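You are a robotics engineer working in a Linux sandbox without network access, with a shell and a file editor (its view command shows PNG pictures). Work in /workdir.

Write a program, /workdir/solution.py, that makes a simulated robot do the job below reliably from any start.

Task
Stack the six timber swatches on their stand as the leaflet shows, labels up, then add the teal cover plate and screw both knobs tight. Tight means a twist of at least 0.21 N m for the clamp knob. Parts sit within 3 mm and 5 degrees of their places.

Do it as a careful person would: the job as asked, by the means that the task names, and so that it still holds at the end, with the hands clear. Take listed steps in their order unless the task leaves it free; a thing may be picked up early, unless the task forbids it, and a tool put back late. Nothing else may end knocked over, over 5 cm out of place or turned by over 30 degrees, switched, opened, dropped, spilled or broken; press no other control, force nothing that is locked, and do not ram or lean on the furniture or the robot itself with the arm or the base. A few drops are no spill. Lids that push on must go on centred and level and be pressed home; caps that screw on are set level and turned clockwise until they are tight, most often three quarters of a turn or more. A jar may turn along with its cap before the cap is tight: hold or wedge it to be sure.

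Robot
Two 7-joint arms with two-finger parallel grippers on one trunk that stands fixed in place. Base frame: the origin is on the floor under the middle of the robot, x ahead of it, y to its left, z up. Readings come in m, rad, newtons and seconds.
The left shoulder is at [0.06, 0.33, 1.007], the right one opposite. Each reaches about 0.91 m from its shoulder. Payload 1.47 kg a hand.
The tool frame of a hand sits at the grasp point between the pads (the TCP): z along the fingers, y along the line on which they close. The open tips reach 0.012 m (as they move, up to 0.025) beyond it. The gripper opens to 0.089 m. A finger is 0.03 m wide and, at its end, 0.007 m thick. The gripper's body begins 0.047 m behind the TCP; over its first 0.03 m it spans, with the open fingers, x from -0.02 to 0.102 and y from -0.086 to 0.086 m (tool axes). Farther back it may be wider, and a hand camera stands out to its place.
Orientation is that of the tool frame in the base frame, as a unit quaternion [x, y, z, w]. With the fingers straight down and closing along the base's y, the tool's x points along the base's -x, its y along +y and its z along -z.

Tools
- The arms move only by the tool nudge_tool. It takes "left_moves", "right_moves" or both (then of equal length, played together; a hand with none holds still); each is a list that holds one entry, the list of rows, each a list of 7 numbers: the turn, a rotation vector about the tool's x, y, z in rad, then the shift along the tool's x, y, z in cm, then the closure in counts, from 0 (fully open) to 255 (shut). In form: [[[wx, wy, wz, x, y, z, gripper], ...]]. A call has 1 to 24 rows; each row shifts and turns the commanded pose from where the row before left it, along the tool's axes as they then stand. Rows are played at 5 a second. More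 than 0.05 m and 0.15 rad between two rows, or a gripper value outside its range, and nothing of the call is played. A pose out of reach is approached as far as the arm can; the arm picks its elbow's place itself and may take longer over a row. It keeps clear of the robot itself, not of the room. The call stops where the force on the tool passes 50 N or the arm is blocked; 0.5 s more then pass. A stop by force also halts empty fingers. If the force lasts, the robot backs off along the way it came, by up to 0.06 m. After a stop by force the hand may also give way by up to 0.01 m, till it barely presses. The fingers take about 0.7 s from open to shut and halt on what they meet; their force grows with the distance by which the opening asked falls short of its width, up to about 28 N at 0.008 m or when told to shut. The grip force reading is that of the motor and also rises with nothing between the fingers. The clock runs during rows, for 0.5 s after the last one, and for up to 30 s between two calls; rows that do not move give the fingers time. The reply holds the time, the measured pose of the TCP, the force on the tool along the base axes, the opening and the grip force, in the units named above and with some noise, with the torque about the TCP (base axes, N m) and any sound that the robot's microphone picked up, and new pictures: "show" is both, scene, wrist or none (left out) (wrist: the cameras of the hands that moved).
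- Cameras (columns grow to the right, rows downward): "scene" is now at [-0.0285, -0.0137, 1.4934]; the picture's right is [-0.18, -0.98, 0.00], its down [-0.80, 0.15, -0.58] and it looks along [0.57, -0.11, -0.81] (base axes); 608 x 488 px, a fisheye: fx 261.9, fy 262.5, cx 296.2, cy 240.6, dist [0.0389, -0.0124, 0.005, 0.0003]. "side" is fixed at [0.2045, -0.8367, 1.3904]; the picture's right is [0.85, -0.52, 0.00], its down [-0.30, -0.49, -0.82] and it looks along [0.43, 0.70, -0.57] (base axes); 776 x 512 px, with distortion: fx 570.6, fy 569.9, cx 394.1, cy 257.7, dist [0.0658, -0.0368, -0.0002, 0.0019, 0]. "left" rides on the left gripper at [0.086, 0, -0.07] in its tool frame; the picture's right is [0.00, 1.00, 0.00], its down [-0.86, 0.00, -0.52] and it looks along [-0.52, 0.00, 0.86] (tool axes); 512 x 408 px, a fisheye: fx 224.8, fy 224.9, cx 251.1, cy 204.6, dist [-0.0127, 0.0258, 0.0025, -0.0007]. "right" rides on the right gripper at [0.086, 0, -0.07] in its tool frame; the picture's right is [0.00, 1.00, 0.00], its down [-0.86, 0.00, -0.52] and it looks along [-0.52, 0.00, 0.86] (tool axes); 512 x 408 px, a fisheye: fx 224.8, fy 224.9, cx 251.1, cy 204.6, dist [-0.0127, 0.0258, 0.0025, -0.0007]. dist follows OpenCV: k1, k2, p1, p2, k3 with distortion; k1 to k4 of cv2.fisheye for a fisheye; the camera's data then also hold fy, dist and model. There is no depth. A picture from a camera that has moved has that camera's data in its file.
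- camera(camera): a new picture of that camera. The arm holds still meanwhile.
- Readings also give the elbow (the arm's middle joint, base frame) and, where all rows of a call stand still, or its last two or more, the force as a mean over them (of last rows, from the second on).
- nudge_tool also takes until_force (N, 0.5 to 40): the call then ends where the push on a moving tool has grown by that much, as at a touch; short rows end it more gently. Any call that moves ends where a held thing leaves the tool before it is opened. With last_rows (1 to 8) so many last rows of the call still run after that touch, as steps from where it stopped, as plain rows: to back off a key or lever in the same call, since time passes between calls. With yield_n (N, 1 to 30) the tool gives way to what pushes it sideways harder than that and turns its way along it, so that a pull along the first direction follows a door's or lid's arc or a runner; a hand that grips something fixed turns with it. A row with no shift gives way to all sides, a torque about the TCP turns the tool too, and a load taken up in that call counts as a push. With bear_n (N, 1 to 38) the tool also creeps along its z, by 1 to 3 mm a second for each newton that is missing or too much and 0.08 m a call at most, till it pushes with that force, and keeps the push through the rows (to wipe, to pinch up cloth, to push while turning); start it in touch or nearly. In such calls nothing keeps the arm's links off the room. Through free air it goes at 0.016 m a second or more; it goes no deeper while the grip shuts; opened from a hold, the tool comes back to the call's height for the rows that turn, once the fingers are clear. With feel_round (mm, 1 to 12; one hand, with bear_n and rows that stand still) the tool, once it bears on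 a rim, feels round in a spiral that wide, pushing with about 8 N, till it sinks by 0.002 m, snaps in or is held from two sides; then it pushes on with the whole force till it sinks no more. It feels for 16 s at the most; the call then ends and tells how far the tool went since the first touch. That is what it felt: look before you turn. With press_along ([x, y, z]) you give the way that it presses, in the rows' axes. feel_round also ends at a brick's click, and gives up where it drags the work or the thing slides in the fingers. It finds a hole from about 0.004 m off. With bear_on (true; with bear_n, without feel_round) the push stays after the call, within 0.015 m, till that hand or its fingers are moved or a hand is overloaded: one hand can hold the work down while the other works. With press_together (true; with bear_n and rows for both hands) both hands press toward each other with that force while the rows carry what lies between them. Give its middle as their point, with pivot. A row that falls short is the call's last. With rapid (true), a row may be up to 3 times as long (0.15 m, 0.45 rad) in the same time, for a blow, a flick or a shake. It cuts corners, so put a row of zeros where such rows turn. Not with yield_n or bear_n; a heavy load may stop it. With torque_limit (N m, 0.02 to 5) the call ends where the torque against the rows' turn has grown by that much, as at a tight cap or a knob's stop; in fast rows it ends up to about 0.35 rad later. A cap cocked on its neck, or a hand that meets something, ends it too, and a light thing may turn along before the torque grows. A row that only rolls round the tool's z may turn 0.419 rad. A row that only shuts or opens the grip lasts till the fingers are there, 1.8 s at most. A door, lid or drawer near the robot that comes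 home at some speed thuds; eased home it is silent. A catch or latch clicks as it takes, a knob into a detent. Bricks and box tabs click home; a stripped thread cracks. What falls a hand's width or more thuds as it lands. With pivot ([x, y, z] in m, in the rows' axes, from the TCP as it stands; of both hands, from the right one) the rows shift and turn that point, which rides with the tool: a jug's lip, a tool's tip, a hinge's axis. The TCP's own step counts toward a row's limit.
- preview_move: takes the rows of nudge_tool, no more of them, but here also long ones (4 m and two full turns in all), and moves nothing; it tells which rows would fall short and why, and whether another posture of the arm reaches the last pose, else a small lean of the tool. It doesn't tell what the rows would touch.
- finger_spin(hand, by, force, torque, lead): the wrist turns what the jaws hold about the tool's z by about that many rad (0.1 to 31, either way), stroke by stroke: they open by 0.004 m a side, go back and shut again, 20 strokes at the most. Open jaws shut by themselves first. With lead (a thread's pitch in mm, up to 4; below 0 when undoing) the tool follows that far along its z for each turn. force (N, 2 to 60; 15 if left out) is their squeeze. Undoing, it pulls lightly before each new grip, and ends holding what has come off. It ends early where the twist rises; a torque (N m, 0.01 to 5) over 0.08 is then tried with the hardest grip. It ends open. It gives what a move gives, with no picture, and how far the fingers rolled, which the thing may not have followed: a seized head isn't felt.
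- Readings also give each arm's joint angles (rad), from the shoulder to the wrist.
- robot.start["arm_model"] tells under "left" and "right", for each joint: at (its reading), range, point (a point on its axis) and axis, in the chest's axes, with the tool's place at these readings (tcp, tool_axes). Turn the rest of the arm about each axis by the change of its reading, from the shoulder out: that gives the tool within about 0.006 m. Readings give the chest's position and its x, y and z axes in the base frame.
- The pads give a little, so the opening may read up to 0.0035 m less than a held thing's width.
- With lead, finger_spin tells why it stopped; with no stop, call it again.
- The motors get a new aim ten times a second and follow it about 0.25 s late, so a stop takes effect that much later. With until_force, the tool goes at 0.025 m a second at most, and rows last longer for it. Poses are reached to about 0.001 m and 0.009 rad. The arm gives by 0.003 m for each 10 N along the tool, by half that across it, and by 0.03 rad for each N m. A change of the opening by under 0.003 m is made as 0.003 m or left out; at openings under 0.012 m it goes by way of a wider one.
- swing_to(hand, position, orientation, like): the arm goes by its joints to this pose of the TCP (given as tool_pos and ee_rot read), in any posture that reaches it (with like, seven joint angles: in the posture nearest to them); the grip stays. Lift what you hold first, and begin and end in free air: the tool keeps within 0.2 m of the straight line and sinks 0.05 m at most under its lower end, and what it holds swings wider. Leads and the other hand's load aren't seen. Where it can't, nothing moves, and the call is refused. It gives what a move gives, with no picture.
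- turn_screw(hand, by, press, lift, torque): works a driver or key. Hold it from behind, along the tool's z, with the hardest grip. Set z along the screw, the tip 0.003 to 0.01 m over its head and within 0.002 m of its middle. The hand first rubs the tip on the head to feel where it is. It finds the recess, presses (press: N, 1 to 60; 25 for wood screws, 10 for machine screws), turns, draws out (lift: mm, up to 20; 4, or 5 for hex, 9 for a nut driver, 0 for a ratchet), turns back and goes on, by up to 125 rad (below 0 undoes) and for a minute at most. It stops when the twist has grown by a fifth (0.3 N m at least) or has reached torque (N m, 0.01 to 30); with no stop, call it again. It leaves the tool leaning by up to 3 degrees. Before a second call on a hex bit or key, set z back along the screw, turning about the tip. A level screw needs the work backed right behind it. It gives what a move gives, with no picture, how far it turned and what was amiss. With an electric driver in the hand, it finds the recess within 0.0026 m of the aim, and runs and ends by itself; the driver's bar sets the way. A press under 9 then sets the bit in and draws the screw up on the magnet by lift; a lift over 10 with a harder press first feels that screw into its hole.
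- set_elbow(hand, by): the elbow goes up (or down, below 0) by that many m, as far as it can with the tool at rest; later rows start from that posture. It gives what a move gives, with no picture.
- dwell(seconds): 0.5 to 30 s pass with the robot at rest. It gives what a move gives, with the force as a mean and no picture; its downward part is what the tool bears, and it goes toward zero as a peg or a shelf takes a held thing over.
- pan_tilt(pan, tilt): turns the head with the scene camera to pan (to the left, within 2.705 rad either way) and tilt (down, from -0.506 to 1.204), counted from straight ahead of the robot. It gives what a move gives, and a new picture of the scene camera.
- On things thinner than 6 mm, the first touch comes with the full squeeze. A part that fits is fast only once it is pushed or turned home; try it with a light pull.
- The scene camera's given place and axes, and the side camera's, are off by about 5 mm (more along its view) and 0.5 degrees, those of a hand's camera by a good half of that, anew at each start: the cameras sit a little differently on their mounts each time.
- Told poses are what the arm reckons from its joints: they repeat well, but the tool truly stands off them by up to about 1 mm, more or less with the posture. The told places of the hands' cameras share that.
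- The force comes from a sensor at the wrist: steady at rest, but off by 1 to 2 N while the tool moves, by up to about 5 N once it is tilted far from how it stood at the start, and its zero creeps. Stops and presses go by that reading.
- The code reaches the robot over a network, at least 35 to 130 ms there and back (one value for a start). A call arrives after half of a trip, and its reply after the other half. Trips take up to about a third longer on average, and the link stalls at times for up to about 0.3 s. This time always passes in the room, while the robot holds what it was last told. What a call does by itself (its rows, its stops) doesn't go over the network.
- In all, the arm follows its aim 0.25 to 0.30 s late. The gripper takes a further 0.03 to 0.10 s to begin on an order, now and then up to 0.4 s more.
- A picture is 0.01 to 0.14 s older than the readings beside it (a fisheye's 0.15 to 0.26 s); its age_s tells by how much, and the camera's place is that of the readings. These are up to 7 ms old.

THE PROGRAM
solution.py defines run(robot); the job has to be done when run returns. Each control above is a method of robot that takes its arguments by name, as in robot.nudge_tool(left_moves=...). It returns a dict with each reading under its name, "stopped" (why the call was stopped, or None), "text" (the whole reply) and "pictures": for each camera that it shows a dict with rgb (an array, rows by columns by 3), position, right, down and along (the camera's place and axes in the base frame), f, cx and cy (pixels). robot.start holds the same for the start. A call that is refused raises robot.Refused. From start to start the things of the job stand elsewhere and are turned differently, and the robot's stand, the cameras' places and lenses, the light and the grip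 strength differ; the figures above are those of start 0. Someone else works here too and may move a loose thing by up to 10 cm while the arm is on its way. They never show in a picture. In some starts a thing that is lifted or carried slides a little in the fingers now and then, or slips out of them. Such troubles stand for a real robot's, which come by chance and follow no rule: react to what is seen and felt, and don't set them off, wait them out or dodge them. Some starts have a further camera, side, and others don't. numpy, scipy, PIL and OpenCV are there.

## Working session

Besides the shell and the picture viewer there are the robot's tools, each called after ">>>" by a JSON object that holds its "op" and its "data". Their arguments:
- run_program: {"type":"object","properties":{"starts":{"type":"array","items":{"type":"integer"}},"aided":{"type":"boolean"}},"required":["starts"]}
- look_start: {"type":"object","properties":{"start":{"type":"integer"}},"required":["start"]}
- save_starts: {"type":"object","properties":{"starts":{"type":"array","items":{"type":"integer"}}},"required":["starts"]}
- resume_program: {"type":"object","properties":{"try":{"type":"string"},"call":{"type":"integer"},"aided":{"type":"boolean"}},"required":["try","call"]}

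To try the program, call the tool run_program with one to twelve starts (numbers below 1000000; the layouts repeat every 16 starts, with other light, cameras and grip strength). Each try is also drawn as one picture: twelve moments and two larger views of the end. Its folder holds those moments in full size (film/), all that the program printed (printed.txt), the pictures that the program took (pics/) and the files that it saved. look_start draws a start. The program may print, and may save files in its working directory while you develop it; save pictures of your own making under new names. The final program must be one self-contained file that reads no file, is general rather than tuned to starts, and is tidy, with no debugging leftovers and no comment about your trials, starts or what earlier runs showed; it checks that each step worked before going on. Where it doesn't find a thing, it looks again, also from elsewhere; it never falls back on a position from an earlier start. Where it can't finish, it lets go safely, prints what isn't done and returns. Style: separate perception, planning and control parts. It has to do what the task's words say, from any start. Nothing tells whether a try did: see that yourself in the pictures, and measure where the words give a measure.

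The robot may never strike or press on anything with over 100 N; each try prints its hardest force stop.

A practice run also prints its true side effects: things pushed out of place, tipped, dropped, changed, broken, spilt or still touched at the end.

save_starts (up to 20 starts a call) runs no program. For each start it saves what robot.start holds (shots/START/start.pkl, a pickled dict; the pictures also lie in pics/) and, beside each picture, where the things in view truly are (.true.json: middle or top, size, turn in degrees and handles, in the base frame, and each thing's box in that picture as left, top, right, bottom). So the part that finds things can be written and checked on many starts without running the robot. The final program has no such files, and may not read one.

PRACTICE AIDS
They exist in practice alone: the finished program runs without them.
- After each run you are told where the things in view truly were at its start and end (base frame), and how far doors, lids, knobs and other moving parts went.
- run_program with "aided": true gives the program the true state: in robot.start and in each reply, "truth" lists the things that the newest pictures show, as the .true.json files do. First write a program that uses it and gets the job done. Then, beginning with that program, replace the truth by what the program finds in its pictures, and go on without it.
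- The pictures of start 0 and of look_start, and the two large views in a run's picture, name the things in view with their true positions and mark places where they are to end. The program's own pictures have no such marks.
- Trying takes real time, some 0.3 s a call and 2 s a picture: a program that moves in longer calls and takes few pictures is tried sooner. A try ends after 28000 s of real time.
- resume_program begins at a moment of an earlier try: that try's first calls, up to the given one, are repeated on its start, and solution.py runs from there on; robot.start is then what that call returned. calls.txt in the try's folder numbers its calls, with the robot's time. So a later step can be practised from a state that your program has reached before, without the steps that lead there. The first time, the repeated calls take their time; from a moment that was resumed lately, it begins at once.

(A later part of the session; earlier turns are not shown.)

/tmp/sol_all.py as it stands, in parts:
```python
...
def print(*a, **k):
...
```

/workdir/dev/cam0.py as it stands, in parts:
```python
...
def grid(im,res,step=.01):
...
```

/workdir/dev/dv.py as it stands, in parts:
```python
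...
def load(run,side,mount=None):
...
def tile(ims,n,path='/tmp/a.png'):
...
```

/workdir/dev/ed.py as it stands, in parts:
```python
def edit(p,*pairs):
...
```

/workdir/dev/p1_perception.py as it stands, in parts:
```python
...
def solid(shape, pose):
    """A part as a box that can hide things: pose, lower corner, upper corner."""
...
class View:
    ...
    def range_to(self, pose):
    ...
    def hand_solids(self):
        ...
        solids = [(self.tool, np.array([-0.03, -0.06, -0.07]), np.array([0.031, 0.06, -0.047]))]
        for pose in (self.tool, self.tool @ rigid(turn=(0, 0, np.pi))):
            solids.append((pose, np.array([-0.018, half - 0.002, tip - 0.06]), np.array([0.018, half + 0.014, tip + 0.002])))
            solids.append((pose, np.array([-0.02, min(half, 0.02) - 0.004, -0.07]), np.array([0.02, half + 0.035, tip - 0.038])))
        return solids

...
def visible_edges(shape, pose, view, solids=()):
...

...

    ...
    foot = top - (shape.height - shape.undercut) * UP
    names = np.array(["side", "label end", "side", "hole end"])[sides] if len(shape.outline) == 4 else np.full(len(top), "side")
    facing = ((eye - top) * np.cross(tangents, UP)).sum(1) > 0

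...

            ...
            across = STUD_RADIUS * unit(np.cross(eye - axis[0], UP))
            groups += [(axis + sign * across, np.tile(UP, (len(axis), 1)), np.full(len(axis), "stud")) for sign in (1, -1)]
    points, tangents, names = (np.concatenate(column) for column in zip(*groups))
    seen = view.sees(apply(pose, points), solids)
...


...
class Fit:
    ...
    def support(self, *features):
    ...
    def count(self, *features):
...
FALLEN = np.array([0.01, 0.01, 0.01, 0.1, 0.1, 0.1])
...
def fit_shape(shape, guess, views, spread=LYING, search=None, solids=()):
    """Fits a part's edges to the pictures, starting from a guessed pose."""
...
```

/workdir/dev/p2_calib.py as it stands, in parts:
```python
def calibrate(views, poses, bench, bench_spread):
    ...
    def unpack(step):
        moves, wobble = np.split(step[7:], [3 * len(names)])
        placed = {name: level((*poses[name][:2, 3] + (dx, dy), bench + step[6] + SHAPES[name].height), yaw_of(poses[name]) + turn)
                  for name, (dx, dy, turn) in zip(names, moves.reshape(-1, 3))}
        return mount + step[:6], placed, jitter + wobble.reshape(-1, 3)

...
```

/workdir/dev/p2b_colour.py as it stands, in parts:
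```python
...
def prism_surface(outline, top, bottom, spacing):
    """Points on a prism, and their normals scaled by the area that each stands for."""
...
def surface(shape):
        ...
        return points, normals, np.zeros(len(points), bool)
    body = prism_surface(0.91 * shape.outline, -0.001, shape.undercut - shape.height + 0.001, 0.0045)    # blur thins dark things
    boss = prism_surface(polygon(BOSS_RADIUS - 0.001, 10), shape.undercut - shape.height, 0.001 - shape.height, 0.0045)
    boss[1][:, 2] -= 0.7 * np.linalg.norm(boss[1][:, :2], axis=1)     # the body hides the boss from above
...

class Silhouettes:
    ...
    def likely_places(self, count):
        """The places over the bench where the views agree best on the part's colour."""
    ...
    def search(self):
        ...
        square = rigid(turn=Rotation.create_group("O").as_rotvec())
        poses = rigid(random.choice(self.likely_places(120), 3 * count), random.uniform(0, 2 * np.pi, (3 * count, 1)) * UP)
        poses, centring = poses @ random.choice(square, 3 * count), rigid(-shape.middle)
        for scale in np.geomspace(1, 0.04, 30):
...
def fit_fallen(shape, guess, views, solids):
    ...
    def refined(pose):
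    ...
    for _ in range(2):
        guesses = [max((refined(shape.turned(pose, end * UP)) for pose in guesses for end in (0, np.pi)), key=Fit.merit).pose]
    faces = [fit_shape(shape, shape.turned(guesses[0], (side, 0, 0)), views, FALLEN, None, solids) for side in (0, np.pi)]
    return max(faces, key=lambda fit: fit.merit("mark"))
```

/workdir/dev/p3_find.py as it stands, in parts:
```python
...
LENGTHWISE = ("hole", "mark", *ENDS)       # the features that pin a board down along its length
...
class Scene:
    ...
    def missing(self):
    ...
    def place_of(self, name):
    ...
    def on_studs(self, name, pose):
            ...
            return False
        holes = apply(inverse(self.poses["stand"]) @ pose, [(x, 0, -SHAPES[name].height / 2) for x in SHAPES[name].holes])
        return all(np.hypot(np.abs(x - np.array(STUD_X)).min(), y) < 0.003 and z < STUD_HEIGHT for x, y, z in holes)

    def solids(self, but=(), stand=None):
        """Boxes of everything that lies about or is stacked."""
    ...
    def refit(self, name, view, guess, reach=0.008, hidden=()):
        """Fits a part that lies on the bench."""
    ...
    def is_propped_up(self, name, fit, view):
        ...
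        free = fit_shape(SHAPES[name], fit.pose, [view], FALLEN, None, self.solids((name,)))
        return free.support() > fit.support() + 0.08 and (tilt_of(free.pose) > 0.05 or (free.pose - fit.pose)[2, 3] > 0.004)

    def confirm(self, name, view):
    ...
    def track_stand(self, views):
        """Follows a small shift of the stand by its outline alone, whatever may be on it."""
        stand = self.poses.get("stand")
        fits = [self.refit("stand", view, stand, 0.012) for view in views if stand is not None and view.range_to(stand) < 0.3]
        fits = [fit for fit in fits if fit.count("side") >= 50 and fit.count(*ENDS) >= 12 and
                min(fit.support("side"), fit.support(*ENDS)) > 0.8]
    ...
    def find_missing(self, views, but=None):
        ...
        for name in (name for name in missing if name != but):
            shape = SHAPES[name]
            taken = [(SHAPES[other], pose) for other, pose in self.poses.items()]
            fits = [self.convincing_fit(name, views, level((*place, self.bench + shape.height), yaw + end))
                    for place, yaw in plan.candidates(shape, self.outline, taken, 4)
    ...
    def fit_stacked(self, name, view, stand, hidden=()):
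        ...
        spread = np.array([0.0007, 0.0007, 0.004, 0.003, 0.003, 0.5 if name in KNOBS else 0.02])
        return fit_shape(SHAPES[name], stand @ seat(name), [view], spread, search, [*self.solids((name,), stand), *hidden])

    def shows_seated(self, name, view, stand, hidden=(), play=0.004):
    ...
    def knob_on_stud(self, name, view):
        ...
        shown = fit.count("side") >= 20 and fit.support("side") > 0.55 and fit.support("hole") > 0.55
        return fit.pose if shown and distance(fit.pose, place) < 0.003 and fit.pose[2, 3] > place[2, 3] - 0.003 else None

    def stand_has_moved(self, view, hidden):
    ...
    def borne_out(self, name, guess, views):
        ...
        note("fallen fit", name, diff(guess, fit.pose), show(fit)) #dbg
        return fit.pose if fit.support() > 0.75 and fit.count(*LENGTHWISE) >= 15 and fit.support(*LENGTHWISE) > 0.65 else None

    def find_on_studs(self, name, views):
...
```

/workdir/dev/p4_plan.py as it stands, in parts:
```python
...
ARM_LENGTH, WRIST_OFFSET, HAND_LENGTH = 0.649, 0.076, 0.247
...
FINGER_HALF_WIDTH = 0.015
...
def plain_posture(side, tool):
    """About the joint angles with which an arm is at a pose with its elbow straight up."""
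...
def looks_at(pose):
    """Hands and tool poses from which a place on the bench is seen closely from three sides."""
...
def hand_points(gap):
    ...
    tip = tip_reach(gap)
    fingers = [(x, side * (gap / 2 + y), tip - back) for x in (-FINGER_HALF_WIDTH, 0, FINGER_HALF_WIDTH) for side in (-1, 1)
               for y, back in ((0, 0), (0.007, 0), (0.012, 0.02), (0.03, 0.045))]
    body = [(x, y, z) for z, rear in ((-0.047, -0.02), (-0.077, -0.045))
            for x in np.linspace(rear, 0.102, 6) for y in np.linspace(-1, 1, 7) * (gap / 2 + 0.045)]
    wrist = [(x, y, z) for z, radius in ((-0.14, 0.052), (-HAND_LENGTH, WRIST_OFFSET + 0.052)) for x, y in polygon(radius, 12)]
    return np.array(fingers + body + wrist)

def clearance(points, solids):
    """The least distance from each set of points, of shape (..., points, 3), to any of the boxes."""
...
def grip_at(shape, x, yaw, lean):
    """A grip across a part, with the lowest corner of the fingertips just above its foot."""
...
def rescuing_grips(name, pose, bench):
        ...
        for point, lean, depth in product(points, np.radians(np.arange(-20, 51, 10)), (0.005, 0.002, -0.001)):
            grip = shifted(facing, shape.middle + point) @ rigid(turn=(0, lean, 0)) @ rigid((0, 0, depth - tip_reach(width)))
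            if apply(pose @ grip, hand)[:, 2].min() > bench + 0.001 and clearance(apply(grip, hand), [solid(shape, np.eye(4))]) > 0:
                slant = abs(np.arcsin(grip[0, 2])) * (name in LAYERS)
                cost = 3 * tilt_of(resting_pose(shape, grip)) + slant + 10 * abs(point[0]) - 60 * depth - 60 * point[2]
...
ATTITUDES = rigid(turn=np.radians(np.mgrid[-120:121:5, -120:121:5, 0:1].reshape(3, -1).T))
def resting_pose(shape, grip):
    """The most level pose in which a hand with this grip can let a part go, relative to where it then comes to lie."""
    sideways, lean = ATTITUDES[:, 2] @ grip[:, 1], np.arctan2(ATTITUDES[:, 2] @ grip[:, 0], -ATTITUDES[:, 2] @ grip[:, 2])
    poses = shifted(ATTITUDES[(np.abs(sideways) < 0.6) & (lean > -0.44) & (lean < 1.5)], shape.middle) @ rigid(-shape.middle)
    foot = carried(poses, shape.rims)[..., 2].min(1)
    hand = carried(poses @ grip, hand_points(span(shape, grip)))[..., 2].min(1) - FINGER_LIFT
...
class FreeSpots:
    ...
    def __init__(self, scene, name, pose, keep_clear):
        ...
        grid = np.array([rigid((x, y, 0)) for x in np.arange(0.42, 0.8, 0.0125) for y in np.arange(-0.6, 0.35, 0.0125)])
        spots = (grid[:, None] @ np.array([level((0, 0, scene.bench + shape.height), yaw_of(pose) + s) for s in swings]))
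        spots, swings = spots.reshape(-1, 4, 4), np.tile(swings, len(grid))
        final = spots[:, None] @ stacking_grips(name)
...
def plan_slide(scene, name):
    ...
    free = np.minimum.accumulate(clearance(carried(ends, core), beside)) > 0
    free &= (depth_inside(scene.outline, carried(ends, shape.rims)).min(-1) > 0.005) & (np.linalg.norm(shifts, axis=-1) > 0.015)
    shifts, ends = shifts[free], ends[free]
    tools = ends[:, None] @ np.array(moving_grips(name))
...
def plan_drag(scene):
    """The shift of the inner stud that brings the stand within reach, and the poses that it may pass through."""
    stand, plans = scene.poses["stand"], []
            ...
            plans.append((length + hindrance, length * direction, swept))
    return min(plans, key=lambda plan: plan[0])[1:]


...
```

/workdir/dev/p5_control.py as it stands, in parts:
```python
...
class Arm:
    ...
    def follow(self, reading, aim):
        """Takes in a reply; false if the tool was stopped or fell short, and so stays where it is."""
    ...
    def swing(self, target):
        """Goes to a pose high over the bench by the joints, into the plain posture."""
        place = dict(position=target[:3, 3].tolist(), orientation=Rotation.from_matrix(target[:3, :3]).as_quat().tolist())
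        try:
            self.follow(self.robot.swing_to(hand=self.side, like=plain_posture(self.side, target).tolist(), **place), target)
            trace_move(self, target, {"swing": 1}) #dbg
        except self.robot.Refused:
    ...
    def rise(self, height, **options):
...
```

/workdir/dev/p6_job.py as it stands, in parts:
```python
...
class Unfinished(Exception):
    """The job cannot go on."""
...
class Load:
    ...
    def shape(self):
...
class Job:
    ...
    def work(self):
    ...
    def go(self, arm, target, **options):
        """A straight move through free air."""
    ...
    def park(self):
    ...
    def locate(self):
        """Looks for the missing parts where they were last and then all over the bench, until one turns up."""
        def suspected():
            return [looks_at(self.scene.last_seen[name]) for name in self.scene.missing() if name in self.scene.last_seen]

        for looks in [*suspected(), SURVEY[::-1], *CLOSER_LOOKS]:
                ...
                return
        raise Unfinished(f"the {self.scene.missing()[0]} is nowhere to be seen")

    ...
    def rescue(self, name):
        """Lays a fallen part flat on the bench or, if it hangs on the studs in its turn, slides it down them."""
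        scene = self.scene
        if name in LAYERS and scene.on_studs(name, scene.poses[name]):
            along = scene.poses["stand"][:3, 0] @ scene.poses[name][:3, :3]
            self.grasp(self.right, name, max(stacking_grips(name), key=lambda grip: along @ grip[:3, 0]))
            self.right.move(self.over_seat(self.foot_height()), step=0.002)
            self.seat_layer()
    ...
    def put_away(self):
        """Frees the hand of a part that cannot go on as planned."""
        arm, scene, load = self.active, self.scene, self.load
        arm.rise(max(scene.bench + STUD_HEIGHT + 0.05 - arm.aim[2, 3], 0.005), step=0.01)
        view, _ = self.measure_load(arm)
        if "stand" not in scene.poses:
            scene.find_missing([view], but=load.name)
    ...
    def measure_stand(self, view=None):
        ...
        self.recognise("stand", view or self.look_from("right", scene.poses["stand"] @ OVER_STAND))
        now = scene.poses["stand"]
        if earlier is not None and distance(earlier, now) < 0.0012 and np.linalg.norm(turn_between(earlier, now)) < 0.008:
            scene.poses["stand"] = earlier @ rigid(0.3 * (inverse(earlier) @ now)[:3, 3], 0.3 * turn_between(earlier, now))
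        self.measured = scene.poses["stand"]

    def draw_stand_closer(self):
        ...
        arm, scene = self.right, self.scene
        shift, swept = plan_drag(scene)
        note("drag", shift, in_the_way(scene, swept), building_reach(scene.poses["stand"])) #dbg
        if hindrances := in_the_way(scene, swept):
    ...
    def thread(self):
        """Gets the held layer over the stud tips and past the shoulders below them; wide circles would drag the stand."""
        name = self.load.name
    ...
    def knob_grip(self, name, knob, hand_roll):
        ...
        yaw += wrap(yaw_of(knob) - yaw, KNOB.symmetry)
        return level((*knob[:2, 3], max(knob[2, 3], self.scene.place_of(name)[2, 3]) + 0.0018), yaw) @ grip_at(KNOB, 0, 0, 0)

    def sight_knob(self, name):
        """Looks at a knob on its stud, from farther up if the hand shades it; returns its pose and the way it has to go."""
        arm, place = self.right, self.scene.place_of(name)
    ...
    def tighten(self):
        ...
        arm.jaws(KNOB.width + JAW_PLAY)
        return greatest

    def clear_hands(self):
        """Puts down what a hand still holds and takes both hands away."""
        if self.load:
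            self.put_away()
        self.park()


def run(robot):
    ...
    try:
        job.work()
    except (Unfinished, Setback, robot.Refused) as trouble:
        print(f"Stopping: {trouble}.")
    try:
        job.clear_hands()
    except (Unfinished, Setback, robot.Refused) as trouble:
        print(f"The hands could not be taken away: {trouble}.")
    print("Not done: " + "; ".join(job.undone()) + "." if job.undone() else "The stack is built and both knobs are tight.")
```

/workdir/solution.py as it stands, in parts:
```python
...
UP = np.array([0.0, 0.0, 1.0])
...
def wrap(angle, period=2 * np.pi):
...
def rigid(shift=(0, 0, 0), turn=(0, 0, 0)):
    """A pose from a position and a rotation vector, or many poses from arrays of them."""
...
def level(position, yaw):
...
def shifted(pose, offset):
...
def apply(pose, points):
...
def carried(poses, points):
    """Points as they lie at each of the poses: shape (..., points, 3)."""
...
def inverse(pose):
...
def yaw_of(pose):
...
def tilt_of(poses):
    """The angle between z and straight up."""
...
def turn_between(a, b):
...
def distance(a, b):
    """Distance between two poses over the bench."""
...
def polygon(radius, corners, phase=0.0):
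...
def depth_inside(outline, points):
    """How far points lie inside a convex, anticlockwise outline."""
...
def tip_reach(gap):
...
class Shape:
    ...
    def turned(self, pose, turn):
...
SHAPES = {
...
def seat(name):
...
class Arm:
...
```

```bash
cd /workdir/dev; python - <<'E'
from ed import edit
edit('p1_perception.py',
('''        for pose in (self.tool, self.tool @ rigid(turn=(0, 0, np.pi))):
            solids.append((pose, np.array([-0.018, half - 0.002, tip - 0.06]), np.array([0.018, half + 0.014, tip + 0.002])))
            solids.append((pose, np.array([-0.02, min(half, 0.02) - 0.004, -0.07]), np.array([0.02, half + 0.035, tip - 0.038])))
''','''        finger = np.array([[-0.018, half - 0.002, tip - 0.06], [0.018, half + 0.014, tip + 0.002]])
        links = np.array([[-0.02, min(half, 0.02) - 0.004, -0.07], [0.02, half + 0.035, tip - 0.038]])
        for pose in (self.tool, self.tool @ rigid(turn=(0, 0, np.pi))):
            solids += [(pose, *finger), (pose, *links)]
'''),
('''    names = np.array(["side", "label end", "side", "hole end"])[sides] if len(shape.outline) == 4 else np.full(len(top), "side")
''','''    names = np.array(["side"] * 8 if len(shape.outline) == 8 else ["side", "label end", "side", "hole end"])[sides]
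'''),
('''            groups += [(axis + sign * across, np.tile(UP, (len(axis), 1)), np.full(len(axis), "stud")) for sign in (1, -1)]
''','''            for sign in (1, -1):
                groups.append((axis + sign * across, np.tile(UP, (len(axis), 1)), np.full(len(axis), "stud")))
'''))
edit('p2_calib.py',
('''        placed = {name: level((*poses[name][:2, 3] + (dx, dy), bench + step[6] + SHAPES[name].height), yaw_of(poses[name]) + turn)
''','''        placed = {name: level((*poses[name][:2, 3] + (dx, dy), bench + step[6] + SHAPES[name].height),
                              yaw_of(poses[name]) + turn)
'''))
edit('p2b_colour.py',
('''    body = prism_surface(0.91 * shape.outline, -0.001, shape.undercut - shape.height + 0.001, 0.0045)    # blur thins dark things
''','''    slimmer = 0.91 * shape.outline     # blur thins dark things
    body = prism_surface(slimmer, -0.001, shape.undercut - shape.height + 0.001, 0.0045)
'''),
('''        poses = rigid(random.choice(self.likely_places(120), 3 * count), random.uniform(0, 2 * np.pi, (3 * count, 1)) * UP)
''','''        places = random.choice(self.likely_places(120), 3 * count)
        poses = rigid(places, random.uniform(0, 2 * np.pi, (3 * count, 1)) * UP)
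'''),
('''        guesses = [max((refined(shape.turned(pose, end * UP)) for pose in guesses for end in (0, np.pi)), key=Fit.merit).pose]
    faces = [fit_shape(shape, shape.turned(guesses[0], (side, 0, 0)), views, FALLEN, None, solids) for side in (0, np.pi)]
''','''        fits = [refined(shape.turned(pose, end * UP)) for pose in guesses for end in (0, np.pi)]
        guesses = [max(fits, key=Fit.merit).pose]
    faces = [fit_shape(shape, shape.turned(guesses[0], (side, 0, 0)), views, FALLEN, None, solids)
             for side in (0, np.pi)]
'''))
edit('p3_find.py',
('''        holes = apply(inverse(self.poses["stand"]) @ pose, [(x, 0, -SHAPES[name].height / 2) for x in SHAPES[name].holes])
''','''        shape = SHAPES[name]
        holes = apply(inverse(self.poses["stand"]) @ pose, [shape.middle + (x, 0, 0) for x in shape.holes])
'''),
('''        return free.support() > fit.support() + 0.08 and (tilt_of(free.pose) > 0.05 or (free.pose - fit.pose)[2, 3] > 0.004)
''','''        raised = tilt_of(free.pose) > 0.05 or (free.pose - fit.pose)[2, 3] > 0.004
        return raised and free.support() > fit.support() + 0.08
'''),
('''        stand = self.poses.get("stand")
        fits = [self.refit("stand", view, stand, 0.012) for view in views if stand is not None and view.range_to(stand) < 0.3]
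''','''        if (stand := self.poses.get("stand")) is None:
            return
        fits = [self.refit("stand", view, stand, 0.012) for view in views if view.range_to(stand) < 0.3]
'''),
('''        return fit_shape(SHAPES[name], stand @ seat(name), [view], spread, search, [*self.solids((name,), stand), *hidden])
''','''        solids = [*self.solids((name,), stand), *hidden]
        return fit_shape(SHAPES[name], stand @ seat(name), [view], spread, search, solids)
'''),
('''        return fit.pose if shown and distance(fit.pose, place) < 0.003 and fit.pose[2, 3] > place[2, 3] - 0.003 else None
''','''        there = distance(fit.pose, place) < 0.003 and fit.pose[2, 3] > place[2, 3] - 0.003
        return fit.pose if shown and there else None
'''),
('''        return fit.pose if fit.support() > 0.75 and fit.count(*LENGTHWISE) >= 15 and fit.support(*LENGTHWISE) > 0.65 else None
''','''        shown = fit.support() > 0.75 and fit.count(*LENGTHWISE) >= 15 and fit.support(*LENGTHWISE) > 0.65
        return fit.pose if shown else None
'''))
edit('p4_plan.py',
('''    fingers = [(x, side * (gap / 2 + y), tip - back) for x in (-FINGER_HALF_WIDTH, 0, FINGER_HALF_WIDTH) for side in (-1, 1)
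               for y, back in''','''    fingers = [(x, side * (gap / 2 + y), tip - back) for x in (-FINGER_HALF_WIDTH, 0, FINGER_HALF_WIDTH)
               for side in (-1, 1) for y, back in'''),
('''(-HAND_LENGTH, WRIST_OFFSET + 0.052)) for x, y in polygon(radius, 12)]''','''(-HAND_LENGTH, WRIST_OFFSET + 0.052))
             for x, y in polygon(radius, 12)]'''),
('''            grip = shifted(facing, shape.middle + point) @ rigid(turn=(0, lean, 0)) @ rigid((0, 0, depth - tip_reach(width)))
            if apply(pose @ grip, hand)[:, 2].min() > bench + 0.001 and clearance(apply(grip, hand), [solid(shape, np.eye(4))]) > 0:
''','''            tips = shifted(facing, shape.middle + point) @ rigid(turn=(0, lean, 0))
            grip = tips @ rigid((0, 0, depth - tip_reach(width)))
            over_bench = apply(pose @ grip, hand)[:, 2].min() > bench + 0.001
            if over_bench and clearance(apply(grip, hand), [solid(shape, np.eye(4))]) > 0:
'''),
('''    sideways, lean = ATTITUDES[:, 2] @ grip[:, 1], np.arctan2(ATTITUDES[:, 2] @ grip[:, 0], -ATTITUDES[:, 2] @ grip[:, 2])
    poses = shifted(ATTITUDES[(np.abs(sideways) < 0.6) & (lean > -0.44) & (lean < 1.5)], shape.middle) @ rigid(-shape.middle)
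''','''    ahead, sideways, along = (ATTITUDES[:, 2] @ grip[:, :3]).T
    lean = np.arctan2(ahead, -along)
    possible = (np.abs(sideways) < 0.6) & (lean > -0.44) & (lean < 1.5)
    poses = shifted(ATTITUDES[possible], shape.middle) @ rigid(-shape.middle)
'''),
('''        spots = (grid[:, None] @ np.array([level((0, 0, scene.bench + shape.height), yaw_of(pose) + s) for s in swings]))
''','''        spots = grid[:, None] @ np.array([level((0, 0, scene.bench + shape.height), yaw_of(pose) + s) for s in swings])
'''),
('''    free &= (depth_inside(scene.outline, carried(ends, shape.rims)).min(-1) > 0.005) & (np.linalg.norm(shifts, axis=-1) > 0.015)
''','''    free &= depth_inside(scene.outline, carried(ends, shape.rims)).min(-1) > 0.005
    free &= np.linalg.norm(shifts, axis=-1) > 0.015
'''),
('''    """The shift of the inner stud that brings the stand within reach, and the poses that it may pass through."""''',
 '''    """The shift of the inner stud that brings the stand within reach and the poses that it may pass; or None."""'''),
('''    return min(plans, key=lambda plan: plan[0])[1:]
''','''    return min(plans, key=lambda plan: plan[0])[1:] if plans else None
'''))
edit('p5_control.py',
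('''        place = dict(position=target[:3, 3].tolist(), orientation=Rotation.from_matrix(target[:3, :3]).as_quat().tolist())
        try:
            self.follow(self.robot.swing_to(hand=self.side, like=plain_posture(self.side, target).tolist(), **place), target)
''','''        try:
            self.follow(self.robot.swing_to(hand=self.side, position=target[:3, 3].tolist(),
                                            orientation=Rotation.from_matrix(target[:3, :3]).as_quat().tolist(),
                                            like=plain_posture(self.side, target).tolist()), target)
'''))
edit('p6_job.py',
('''        def suspected():
            return [looks_at(self.scene.last_seen[name]) for name in self.scene.missing() if name in self.scene.last_seen]
''','''        scene = self.scene

        def suspected():
            return [looks_at(scene.last_seen[name]) for name in scene.missing() if name in scene.last_seen]
'''),
('''f"the {self.scene.missing()[0]} is nowhere''','''f"the {scene.missing()[0]} is nowhere'''),
('''        if name not in scene.poses or fallen != (name in scene.fallen) or distance(before, scene.poses[name]) > 0.012 or \\
                abs(wrap(yaw_of(before) - yaw_of(scene.poses[name]), SHAPES[name].symmetry)) > 0.4:
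''','''        now = scene.poses.get(name)
        if now is None or fallen != (name in scene.fallen) or distance(before, now) > 0.012 or \\
                abs(wrap(yaw_of(before) - yaw_of(now), SHAPES[name].symmetry)) > 0.4:
'''),
('''        now = scene.poses["stand"]
        if earlier is not None and distance(earlier, now) < 0.0012 and np.linalg.norm(turn_between(earlier, now)) < 0.008:
            scene.poses["stand"] = earlier @ rigid(0.3 * (inverse(earlier) @ now)[:3, 3], 0.3 * turn_between(earlier, now))
''','''        if earlier is not None:
            shift, turn = (inverse(earlier) @ scene.poses["stand"])[:3, 3], turn_between(earlier, scene.poses["stand"])
            if np.linalg.norm(shift[:2]) < 0.0012 and np.linalg.norm(turn) < 0.008:
                scene.poses["stand"] = earlier @ rigid(0.3 * shift, 0.3 * turn)
'''),
('''        """Gets the held layer over the stud tips and past the shoulders below them; wide circles would drag the stand."""''',
 '''        """Gets the held layer over the stud tips and the shoulders below them; wide circles would drag the stand."""'''),
('''        return level((*knob[:2, 3], max(knob[2, 3], self.scene.place_of(name)[2, 3]) + 0.0018), yaw) @ grip_at(KNOB, 0, 0, 0)
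''','''        height = max(knob[2, 3], self.scene.place_of(name)[2, 3]) + 0.0018
        return level((*knob[:2, 3], height), yaw) @ grip_at(KNOB, 0, 0, 0)
'''),
('''"""Looks at a knob on its stud, from farther up if the hand shades it; returns its pose and the way it has to go."""''',
 '''"""Looks at a knob on its stud, from higher if the hand shades it; returns its pose and how far it has to go."""'''),
('''        shift, swept = plan_drag(scene)
''','''        if (plan := plan_drag(scene)) is None:
            raise Unfinished("the stand cannot be brought within reach")
        shift, swept = plan
'''),
('''    def clear_hands(self):
        """Puts down what a hand still holds and takes both hands away."""
        if self.load:
            self.put_away()
        self.park()

''',''),
('''        return greatest

''','''        return greatest

'''),
('''        arm, scene, load = self.active, self.scene, self.load
        arm.rise(max(''','''        arm, scene, load = self.active, self.scene, self.load
        if not load:
            return
        arm.rise(max('''),
('''    try:
        job.work()
    except (Unfinished, Setback, robot.Refused) as trouble:
        print(f"Stopping: {trouble}.")
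    try:
        job.clear_hands()
    except (Unfinished, Setback, robot.Refused) as trouble:
        print(f"The hands could not be taken away: {trouble}.")
    print("Not done: " + "; ".join(job.undone()) + "." if job.undone() else "The stack is built and both knobs are tight.")
''','''    for stage in (job.work, job.put_away, job.park):
        try:
            stage()
        except (Unfinished, Setback, robot.Refused) as trouble:
            print(f"Stopping: {trouble}.")
    undone = "; ".join(job.undone())
    print(f"Not done: {undone}." if undone else "The stack is built and both knobs are tight.")
'''))
E
python build.py final; awk 'length>120 {print NR": "length": "$0}' ../solution.py; tail -32 ../solution.py; python t28.py | tail -4; sed -i '$d' t7.py; timeout 500 python t7.py 2>&1 | tail -20; ls ../shots | head -3
```

```text
2036 lines
            knob, left = self.sight_knob(name)
            if left > 0.003:
                raise Setback(f"the {name} has not gone down its stud")
        self.take_knob(self.knob_grip(name, knob, 1.2))
        twist = self.tighten()
        print(f"The {name} took a twist of {twist:.2f} N m.")
        if twist > TIGHT + 0.035:
            self.tight.append(name)
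        arm.rise(0.03)

    def tighten(self):
        """Turns the knob between the fingers slowly to the twist aimed at; returns the greatest steady twist."""
        arm = self.right
        zero = np.mean([arm.twist(0.0) for _ in range(4)])
        arm.jaws(0.0)
        gap, twists, greatest = arm.gap, [], 0.0
        while greatest < TWIST_AIM and roll("right", arm.aim) > -1.7 and arm.gap < gap + 0.001:
            twists.append(arm.twist(0.05 if greatest > 0.12 else 0.1) - zero)
            greatest = max(greatest, sum(twists[-4:]) / 4)
        arm.jaws(KNOB.width + JAW_PLAY)
        return greatest


def run(robot):
    job = Job(robot)
    for stage in (job.work, job.put_away, job.park):
        try:
            stage()
        except (Unfinished, Setback, robot.Refused) as trouble:
            print(f"Stopping: {trouble}.")
    undone = "; ".join(job.undone())
    print(f"Not done: {undone}." if undone else "The stack is built and both knobs are tight.")
True ['ipe', 'teak', 'cedar']
[0 0] found stand [ 0.6909 -0.1208  0.7523] 
['stand', 'cedar'] [False, True, False] ['cedar']
134 0
Traceback (most recent call last):
  File "/workdir/dev/t7.py", line 29, in <module>
    goal=plan_return(sc.poses['stand'],home)
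         ^^^^^^^^^^^
NameError: name 'plan_return' is not defined
0
1
10
```

```bash
cd /workdir/dev; sed -i '/plan_return/d' t7.py; tail -22 t7.py; ls ../shots/0 ../shots/0/pics ../start0/pics; ls ../runs/025_start207 | tail -5
```

```text
    for n,T in sc.poses.items():
        o=SHAPES[n].outline; cv2.polylines(im,[P(apply(T,np.c_[o,np.zeros(len(o))]))],True,(0,0,0),2); cv2.putText(im,n[:5],tuple(P(T[None,:3,3])[0]),0,.5,(0,0,255))
    return im
ims=[]
for s in range(16):
    sc=Scene(); sc.poses=truth(s); sc.outline=rectangle(.515,.96,-.7,.475); t0=time.time(); out=[]
    shift,swept=plan_drag(sc); home=sc.poses['stand']
    for n in in_the_way(sc,swept):
        p=plan_move(sc,n,[b for p in swept for b in stand_solids(p)])
        if p is None: out.append(n+' NONE'); continue
        out.append('%s>%s%.0f'%(n[:3],p[0][0],180-np.degrees(tilt_of(p[1])))); sc.poses[n]=p[2]
    sc.poses['stand']=dragged(sc.poses['stand'],unit(shift),np.linalg.norm(shift),.6)[-1]
    ims.append(cv2.resize(draw(sc,swept),None,fx=.4,fy=.4,interpolation=cv2.INTER_AREA)); out.append('|')
    for n in LAYERS+KNOBS:
        if plan_stacking_grip(sc,n) is None:
            p=plan_move(sc,n,stand_solids(sc.poses["stand"]))
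            if p is None: out.append(n+' NONE')
            else:
                out.append('%s>%s%.0f,%.0f(%.2f %.2f %.0f)'%(n[:3],p[0][0],180-np.degrees(tilt_of(p[1])),1000*apply(p[1],(0,0,.023))[0],*p[2][:2,3],np.degrees(yaw_of(p[2])))); sc.poses[n]=p[2]
                assert plan_stacking_grip(sc,n) is not None
        del sc.poses[n]; sc.stacked.append(n)
    print(s,'%.1fs'%(time.time()-t0),shift[:2].round(3),' '.join(out),'ret %.0f'%(1000*distance(goal,home)))
../shots/0:
pics
start.pkl

../shots/0/pics:
000_left.json
000_left.png
000_left.true.json
000_right.json
000_right.png
000_right.true.json
000_scene.json
000_scene.png
000_scene.true.json
000_side.json
000_side.png
000_side.true.json

../start0/pics:
000_left.json
000_left.png
000_right.json
000_right.png
000_scene.json
000_scene.png
000_side.json
000_side.png
view_0370.pkl
view_0375.pkl
view_0377.pkl
view_0386.pkl
view_0399.pkl
```

```bash
cd /workdir/dev; sed -i "s/,'ret %.0f'%(1000\*distance(goal,home))//" t7.py; timeout 500 python t7.py 2>&1 | cut -c1-170; python - <<'E'
import cv2,numpy as np,glob,json
ims=[]
for i in range(16):
    f=f'/workdir/shots/{i}/pics/000_side.png'
    im=cv2.imread(f)
    if im is None: continue
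    c=json.load(open(f[:-4]+'.json'))
    p=np.array([0.97,-0.12,0.88])-c['position']; x,y,z=[p@np.array(c[k]) for k in ('right','down','along')]
    u,v=int(c['cx']+c['f']*x/z),int(c['cy']+c['f']*y/z)
    im=cv2.copyMakeBorder(im,120,120,120,120,0)
    ims.append(cv2.resize(im[v+30:v+210,u+20:u+220],None,fx=2.2,fy=2.2,interpolation=cv2.INTER_CUBIC))
print(len(ims)); ims=ims[:9]; ims+=[ims[0]*0]*(9-len(ims))
cv2.imwrite('/tmp/leaf.png',np.vstack([np.hstack(ims[i:i+3]) for i in (0,3,6)]))
E
```

```text
0 12.0s [-0.049  0.009] sec>r0 cov>r0 | tea>l12,0(0.61 0.07 55) oak>l0,0(0.62 0.09 19) lar>l12,0(0.61 0.10 -6)
1 15.7s [-0.05  0.  ] fir>r0 sec>r0 cov>r0 | ipe>r0,0(0.75 -0.41 1) tea>l0,0(0.60 0.12 -73) ced>r0,0(0.71 -0.51 9) oak>l0,0(0.58 0.12 -68) lar>l12,0(0.61 0.10 -3)
2 13.3s [-0.079  0.014] sec>r0 cov>r0 | tea>l0,0(0.58 0.11 80) oak>l0,0(0.58 0.12 -71) lar>l0,0(0.61 0.10 22)
3 17.8s [-0.066 -0.024] sec>r0 cov>r0 | tea>l0,0(0.58 0.09 73) ced>r12,0(0.71 -0.51 1) oak>l0,0(0.58 0.12 68) lar>l0,0(0.62 0.09 8)
4 22.8s [-0.11  0.  ] fir>r0 sec>r0 cov>r0 | ipe>r12,0(0.75 -0.44 -29) tea>l0,0(0.57 0.04 86) oak>l0,0(0.62 0.09 8) lar>l0,0(0.61 0.10 6)
5 24.9s [-0.11  0.  ] fir>r0 sec>r0 cov>r0 | tea>l0,0(0.60 0.07 69) oak>l0,0(0.58 0.12 71) lar>l12,0(0.62 0.09 11)
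6 13.2s [-0.079  0.014] cov>r0 | tea>l0,0(0.56 0.05 92) ced>r12,0(0.71 -0.53 12) oak>l0,0(0.56 0.06 87) lar>l0,0(0.60 0.11 57)
7 10.0s [-0.056 -0.021] cov>r0 | tea>l0,0(0.57 0.04 92) oak>l0,0(0.62 0.09 9) lar>l0,0(0.61 0.10 4)
8 8.4s [-0.049 -0.009] cov>r0 | tea>l0,0(0.60 0.12 -67) oak>l12,0(0.58 0.12 68) lar>l0,0(0.61 0.10 13)
9 9.2s [-0.049  0.009] cov>r0 | tea>l0,0(0.60 0.11 -67) oak>l12,0(0.62 0.07 18) lar>l0,0(0.61 0.10 0)
10 15.3s [-0.047 -0.017] sec>r0 cov>r0 | tea>l0,0(0.57 0.10 -86) ced>r24,0(0.71 -0.51 -16) oak>l0,0(0.57 0.10 -90) lar>l0,0(0.62 0.09 -2)
11 17.8s [-0.09  0.  ] sec>r0 cov>r0 | tea>l12,0(0.56 0.04 92) oak>l0,0(0.62 0.07 19) lar>l0,0(0.61 0.10 6)
12 15.4s [-0.06  0.  ] sec>r0 cov>r0 | tea>l0,0(0.56 0.10 90) ced>r12,0(0.71 -0.51 -28) oak>l0,0(0.56 0.15 -93) lar>l0,0(0.61 0.10 9)
13 11.6s [-0.06  0.  ] cov>r0 | tea>l0,0(0.61 0.10 -67) oak>l0,0(0.62 0.09 12) lar>l0,0(0.62 0.09 4) pin>r0,25(0.73 -0.34 1)
14 6.5s [-0.078 -0.045] | tea>r12,0(0.73 -0.36 30) ced>r0,0(0.71 -0.50 3) oak>l0,0(0.62 0.07 -5) lar>l0,0(0.61 0.10 -7)
15 11.7s [-0.08  0.  ] fir>r0 sec>r0 | tea>r12,0(0.68 -0.39 -6) ced>r12,0(0.71 -0.51 0) oak>l0,0(0.62 0.07 12) lar>l0,0(0.61 0.10 0)
16
```

View /tmp/leaf.png

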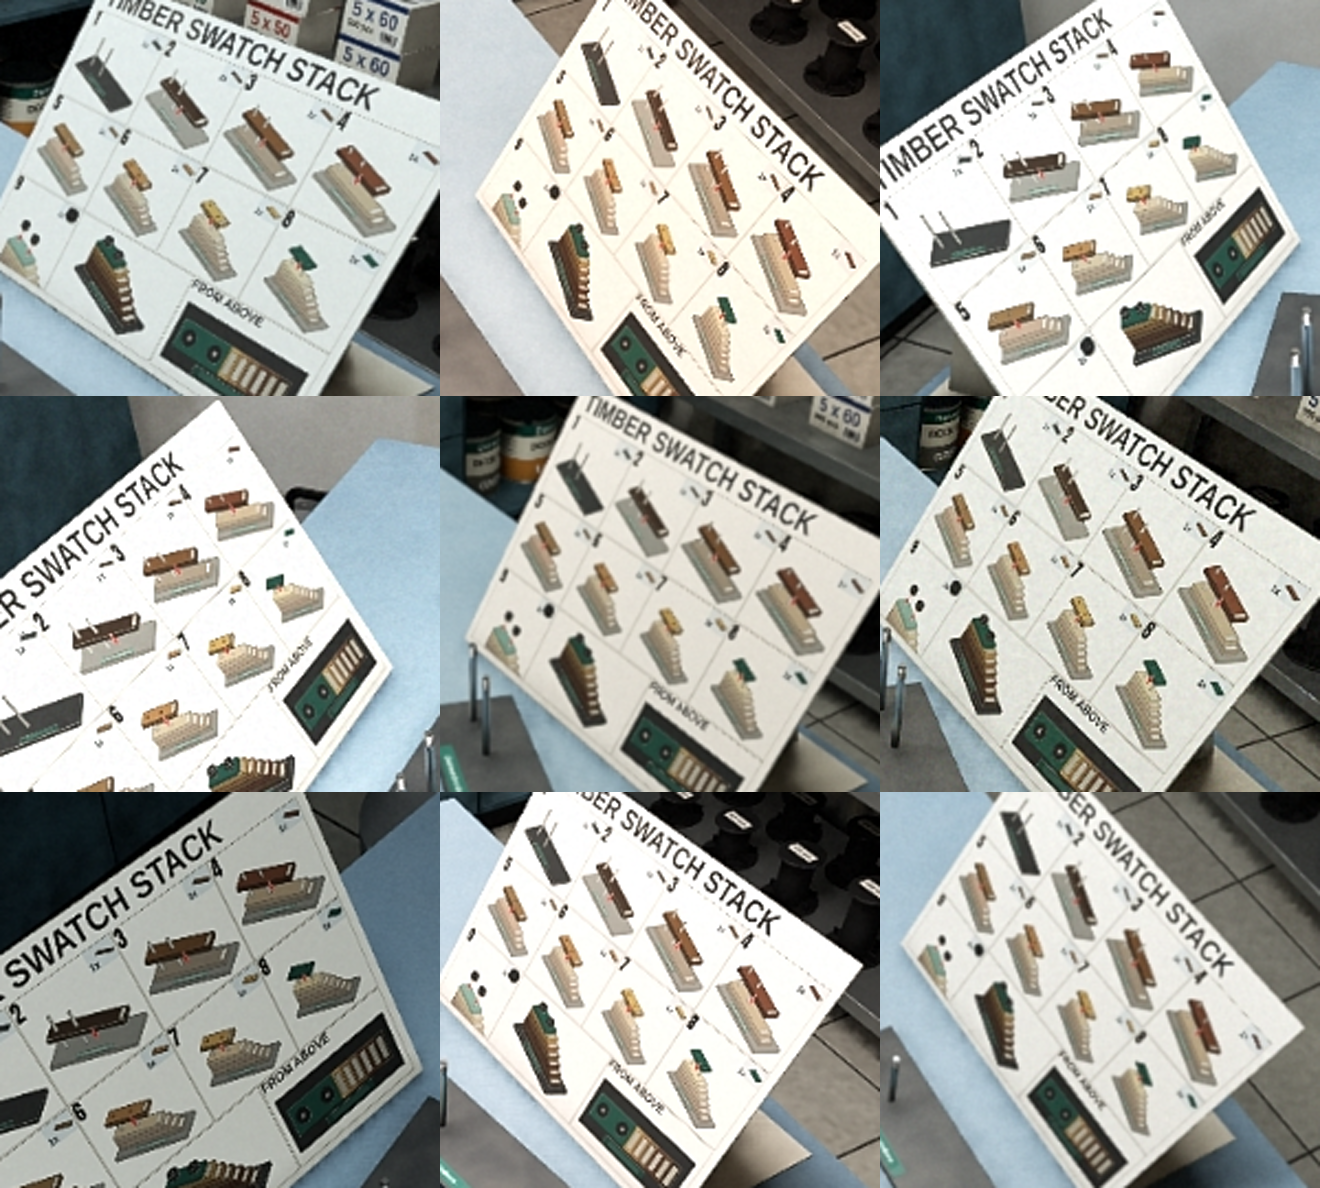

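```bash
cd /workdir; wc -l solution.py; python -c "import ast;ast.parse(open('solution.py').read());print('ok')"; ls runs | tail -5; ls dev
```

```text
2036 solution.py
ok
023_start217
024_start207
025_start200
025_start203
025_start207
L
build.py
cam0.py
dbg.py
dv.py
e1.py
e2.py
e3.py
ed.py
kin.py
old
old2
old3
old4
p0_model.py
p1_perception.py
p2_calib.py
p2b_colour.py
p3_find.py
p4_plan.py
p5_control.py
p6_job.py
t1.py
t10.py
t11.py
t12.py
t13.py
t14.py
t15.py
t16.py
t17.py
t18.py
t19.py
t2.py
t20.py
t21.py
t22.py
t23.py
t24.py
t25.py
t26.py
t27.py
t28.py
t29.py
t3.py
t3g.py
t4.py
t5.py
t6.py
t7.py
t8.py
t9.py
x1.py
x10.py
x2.py
x3.py
x4.py
x5.py
x6.py
x7.py
x8.py
x9.py
xlib.py
```

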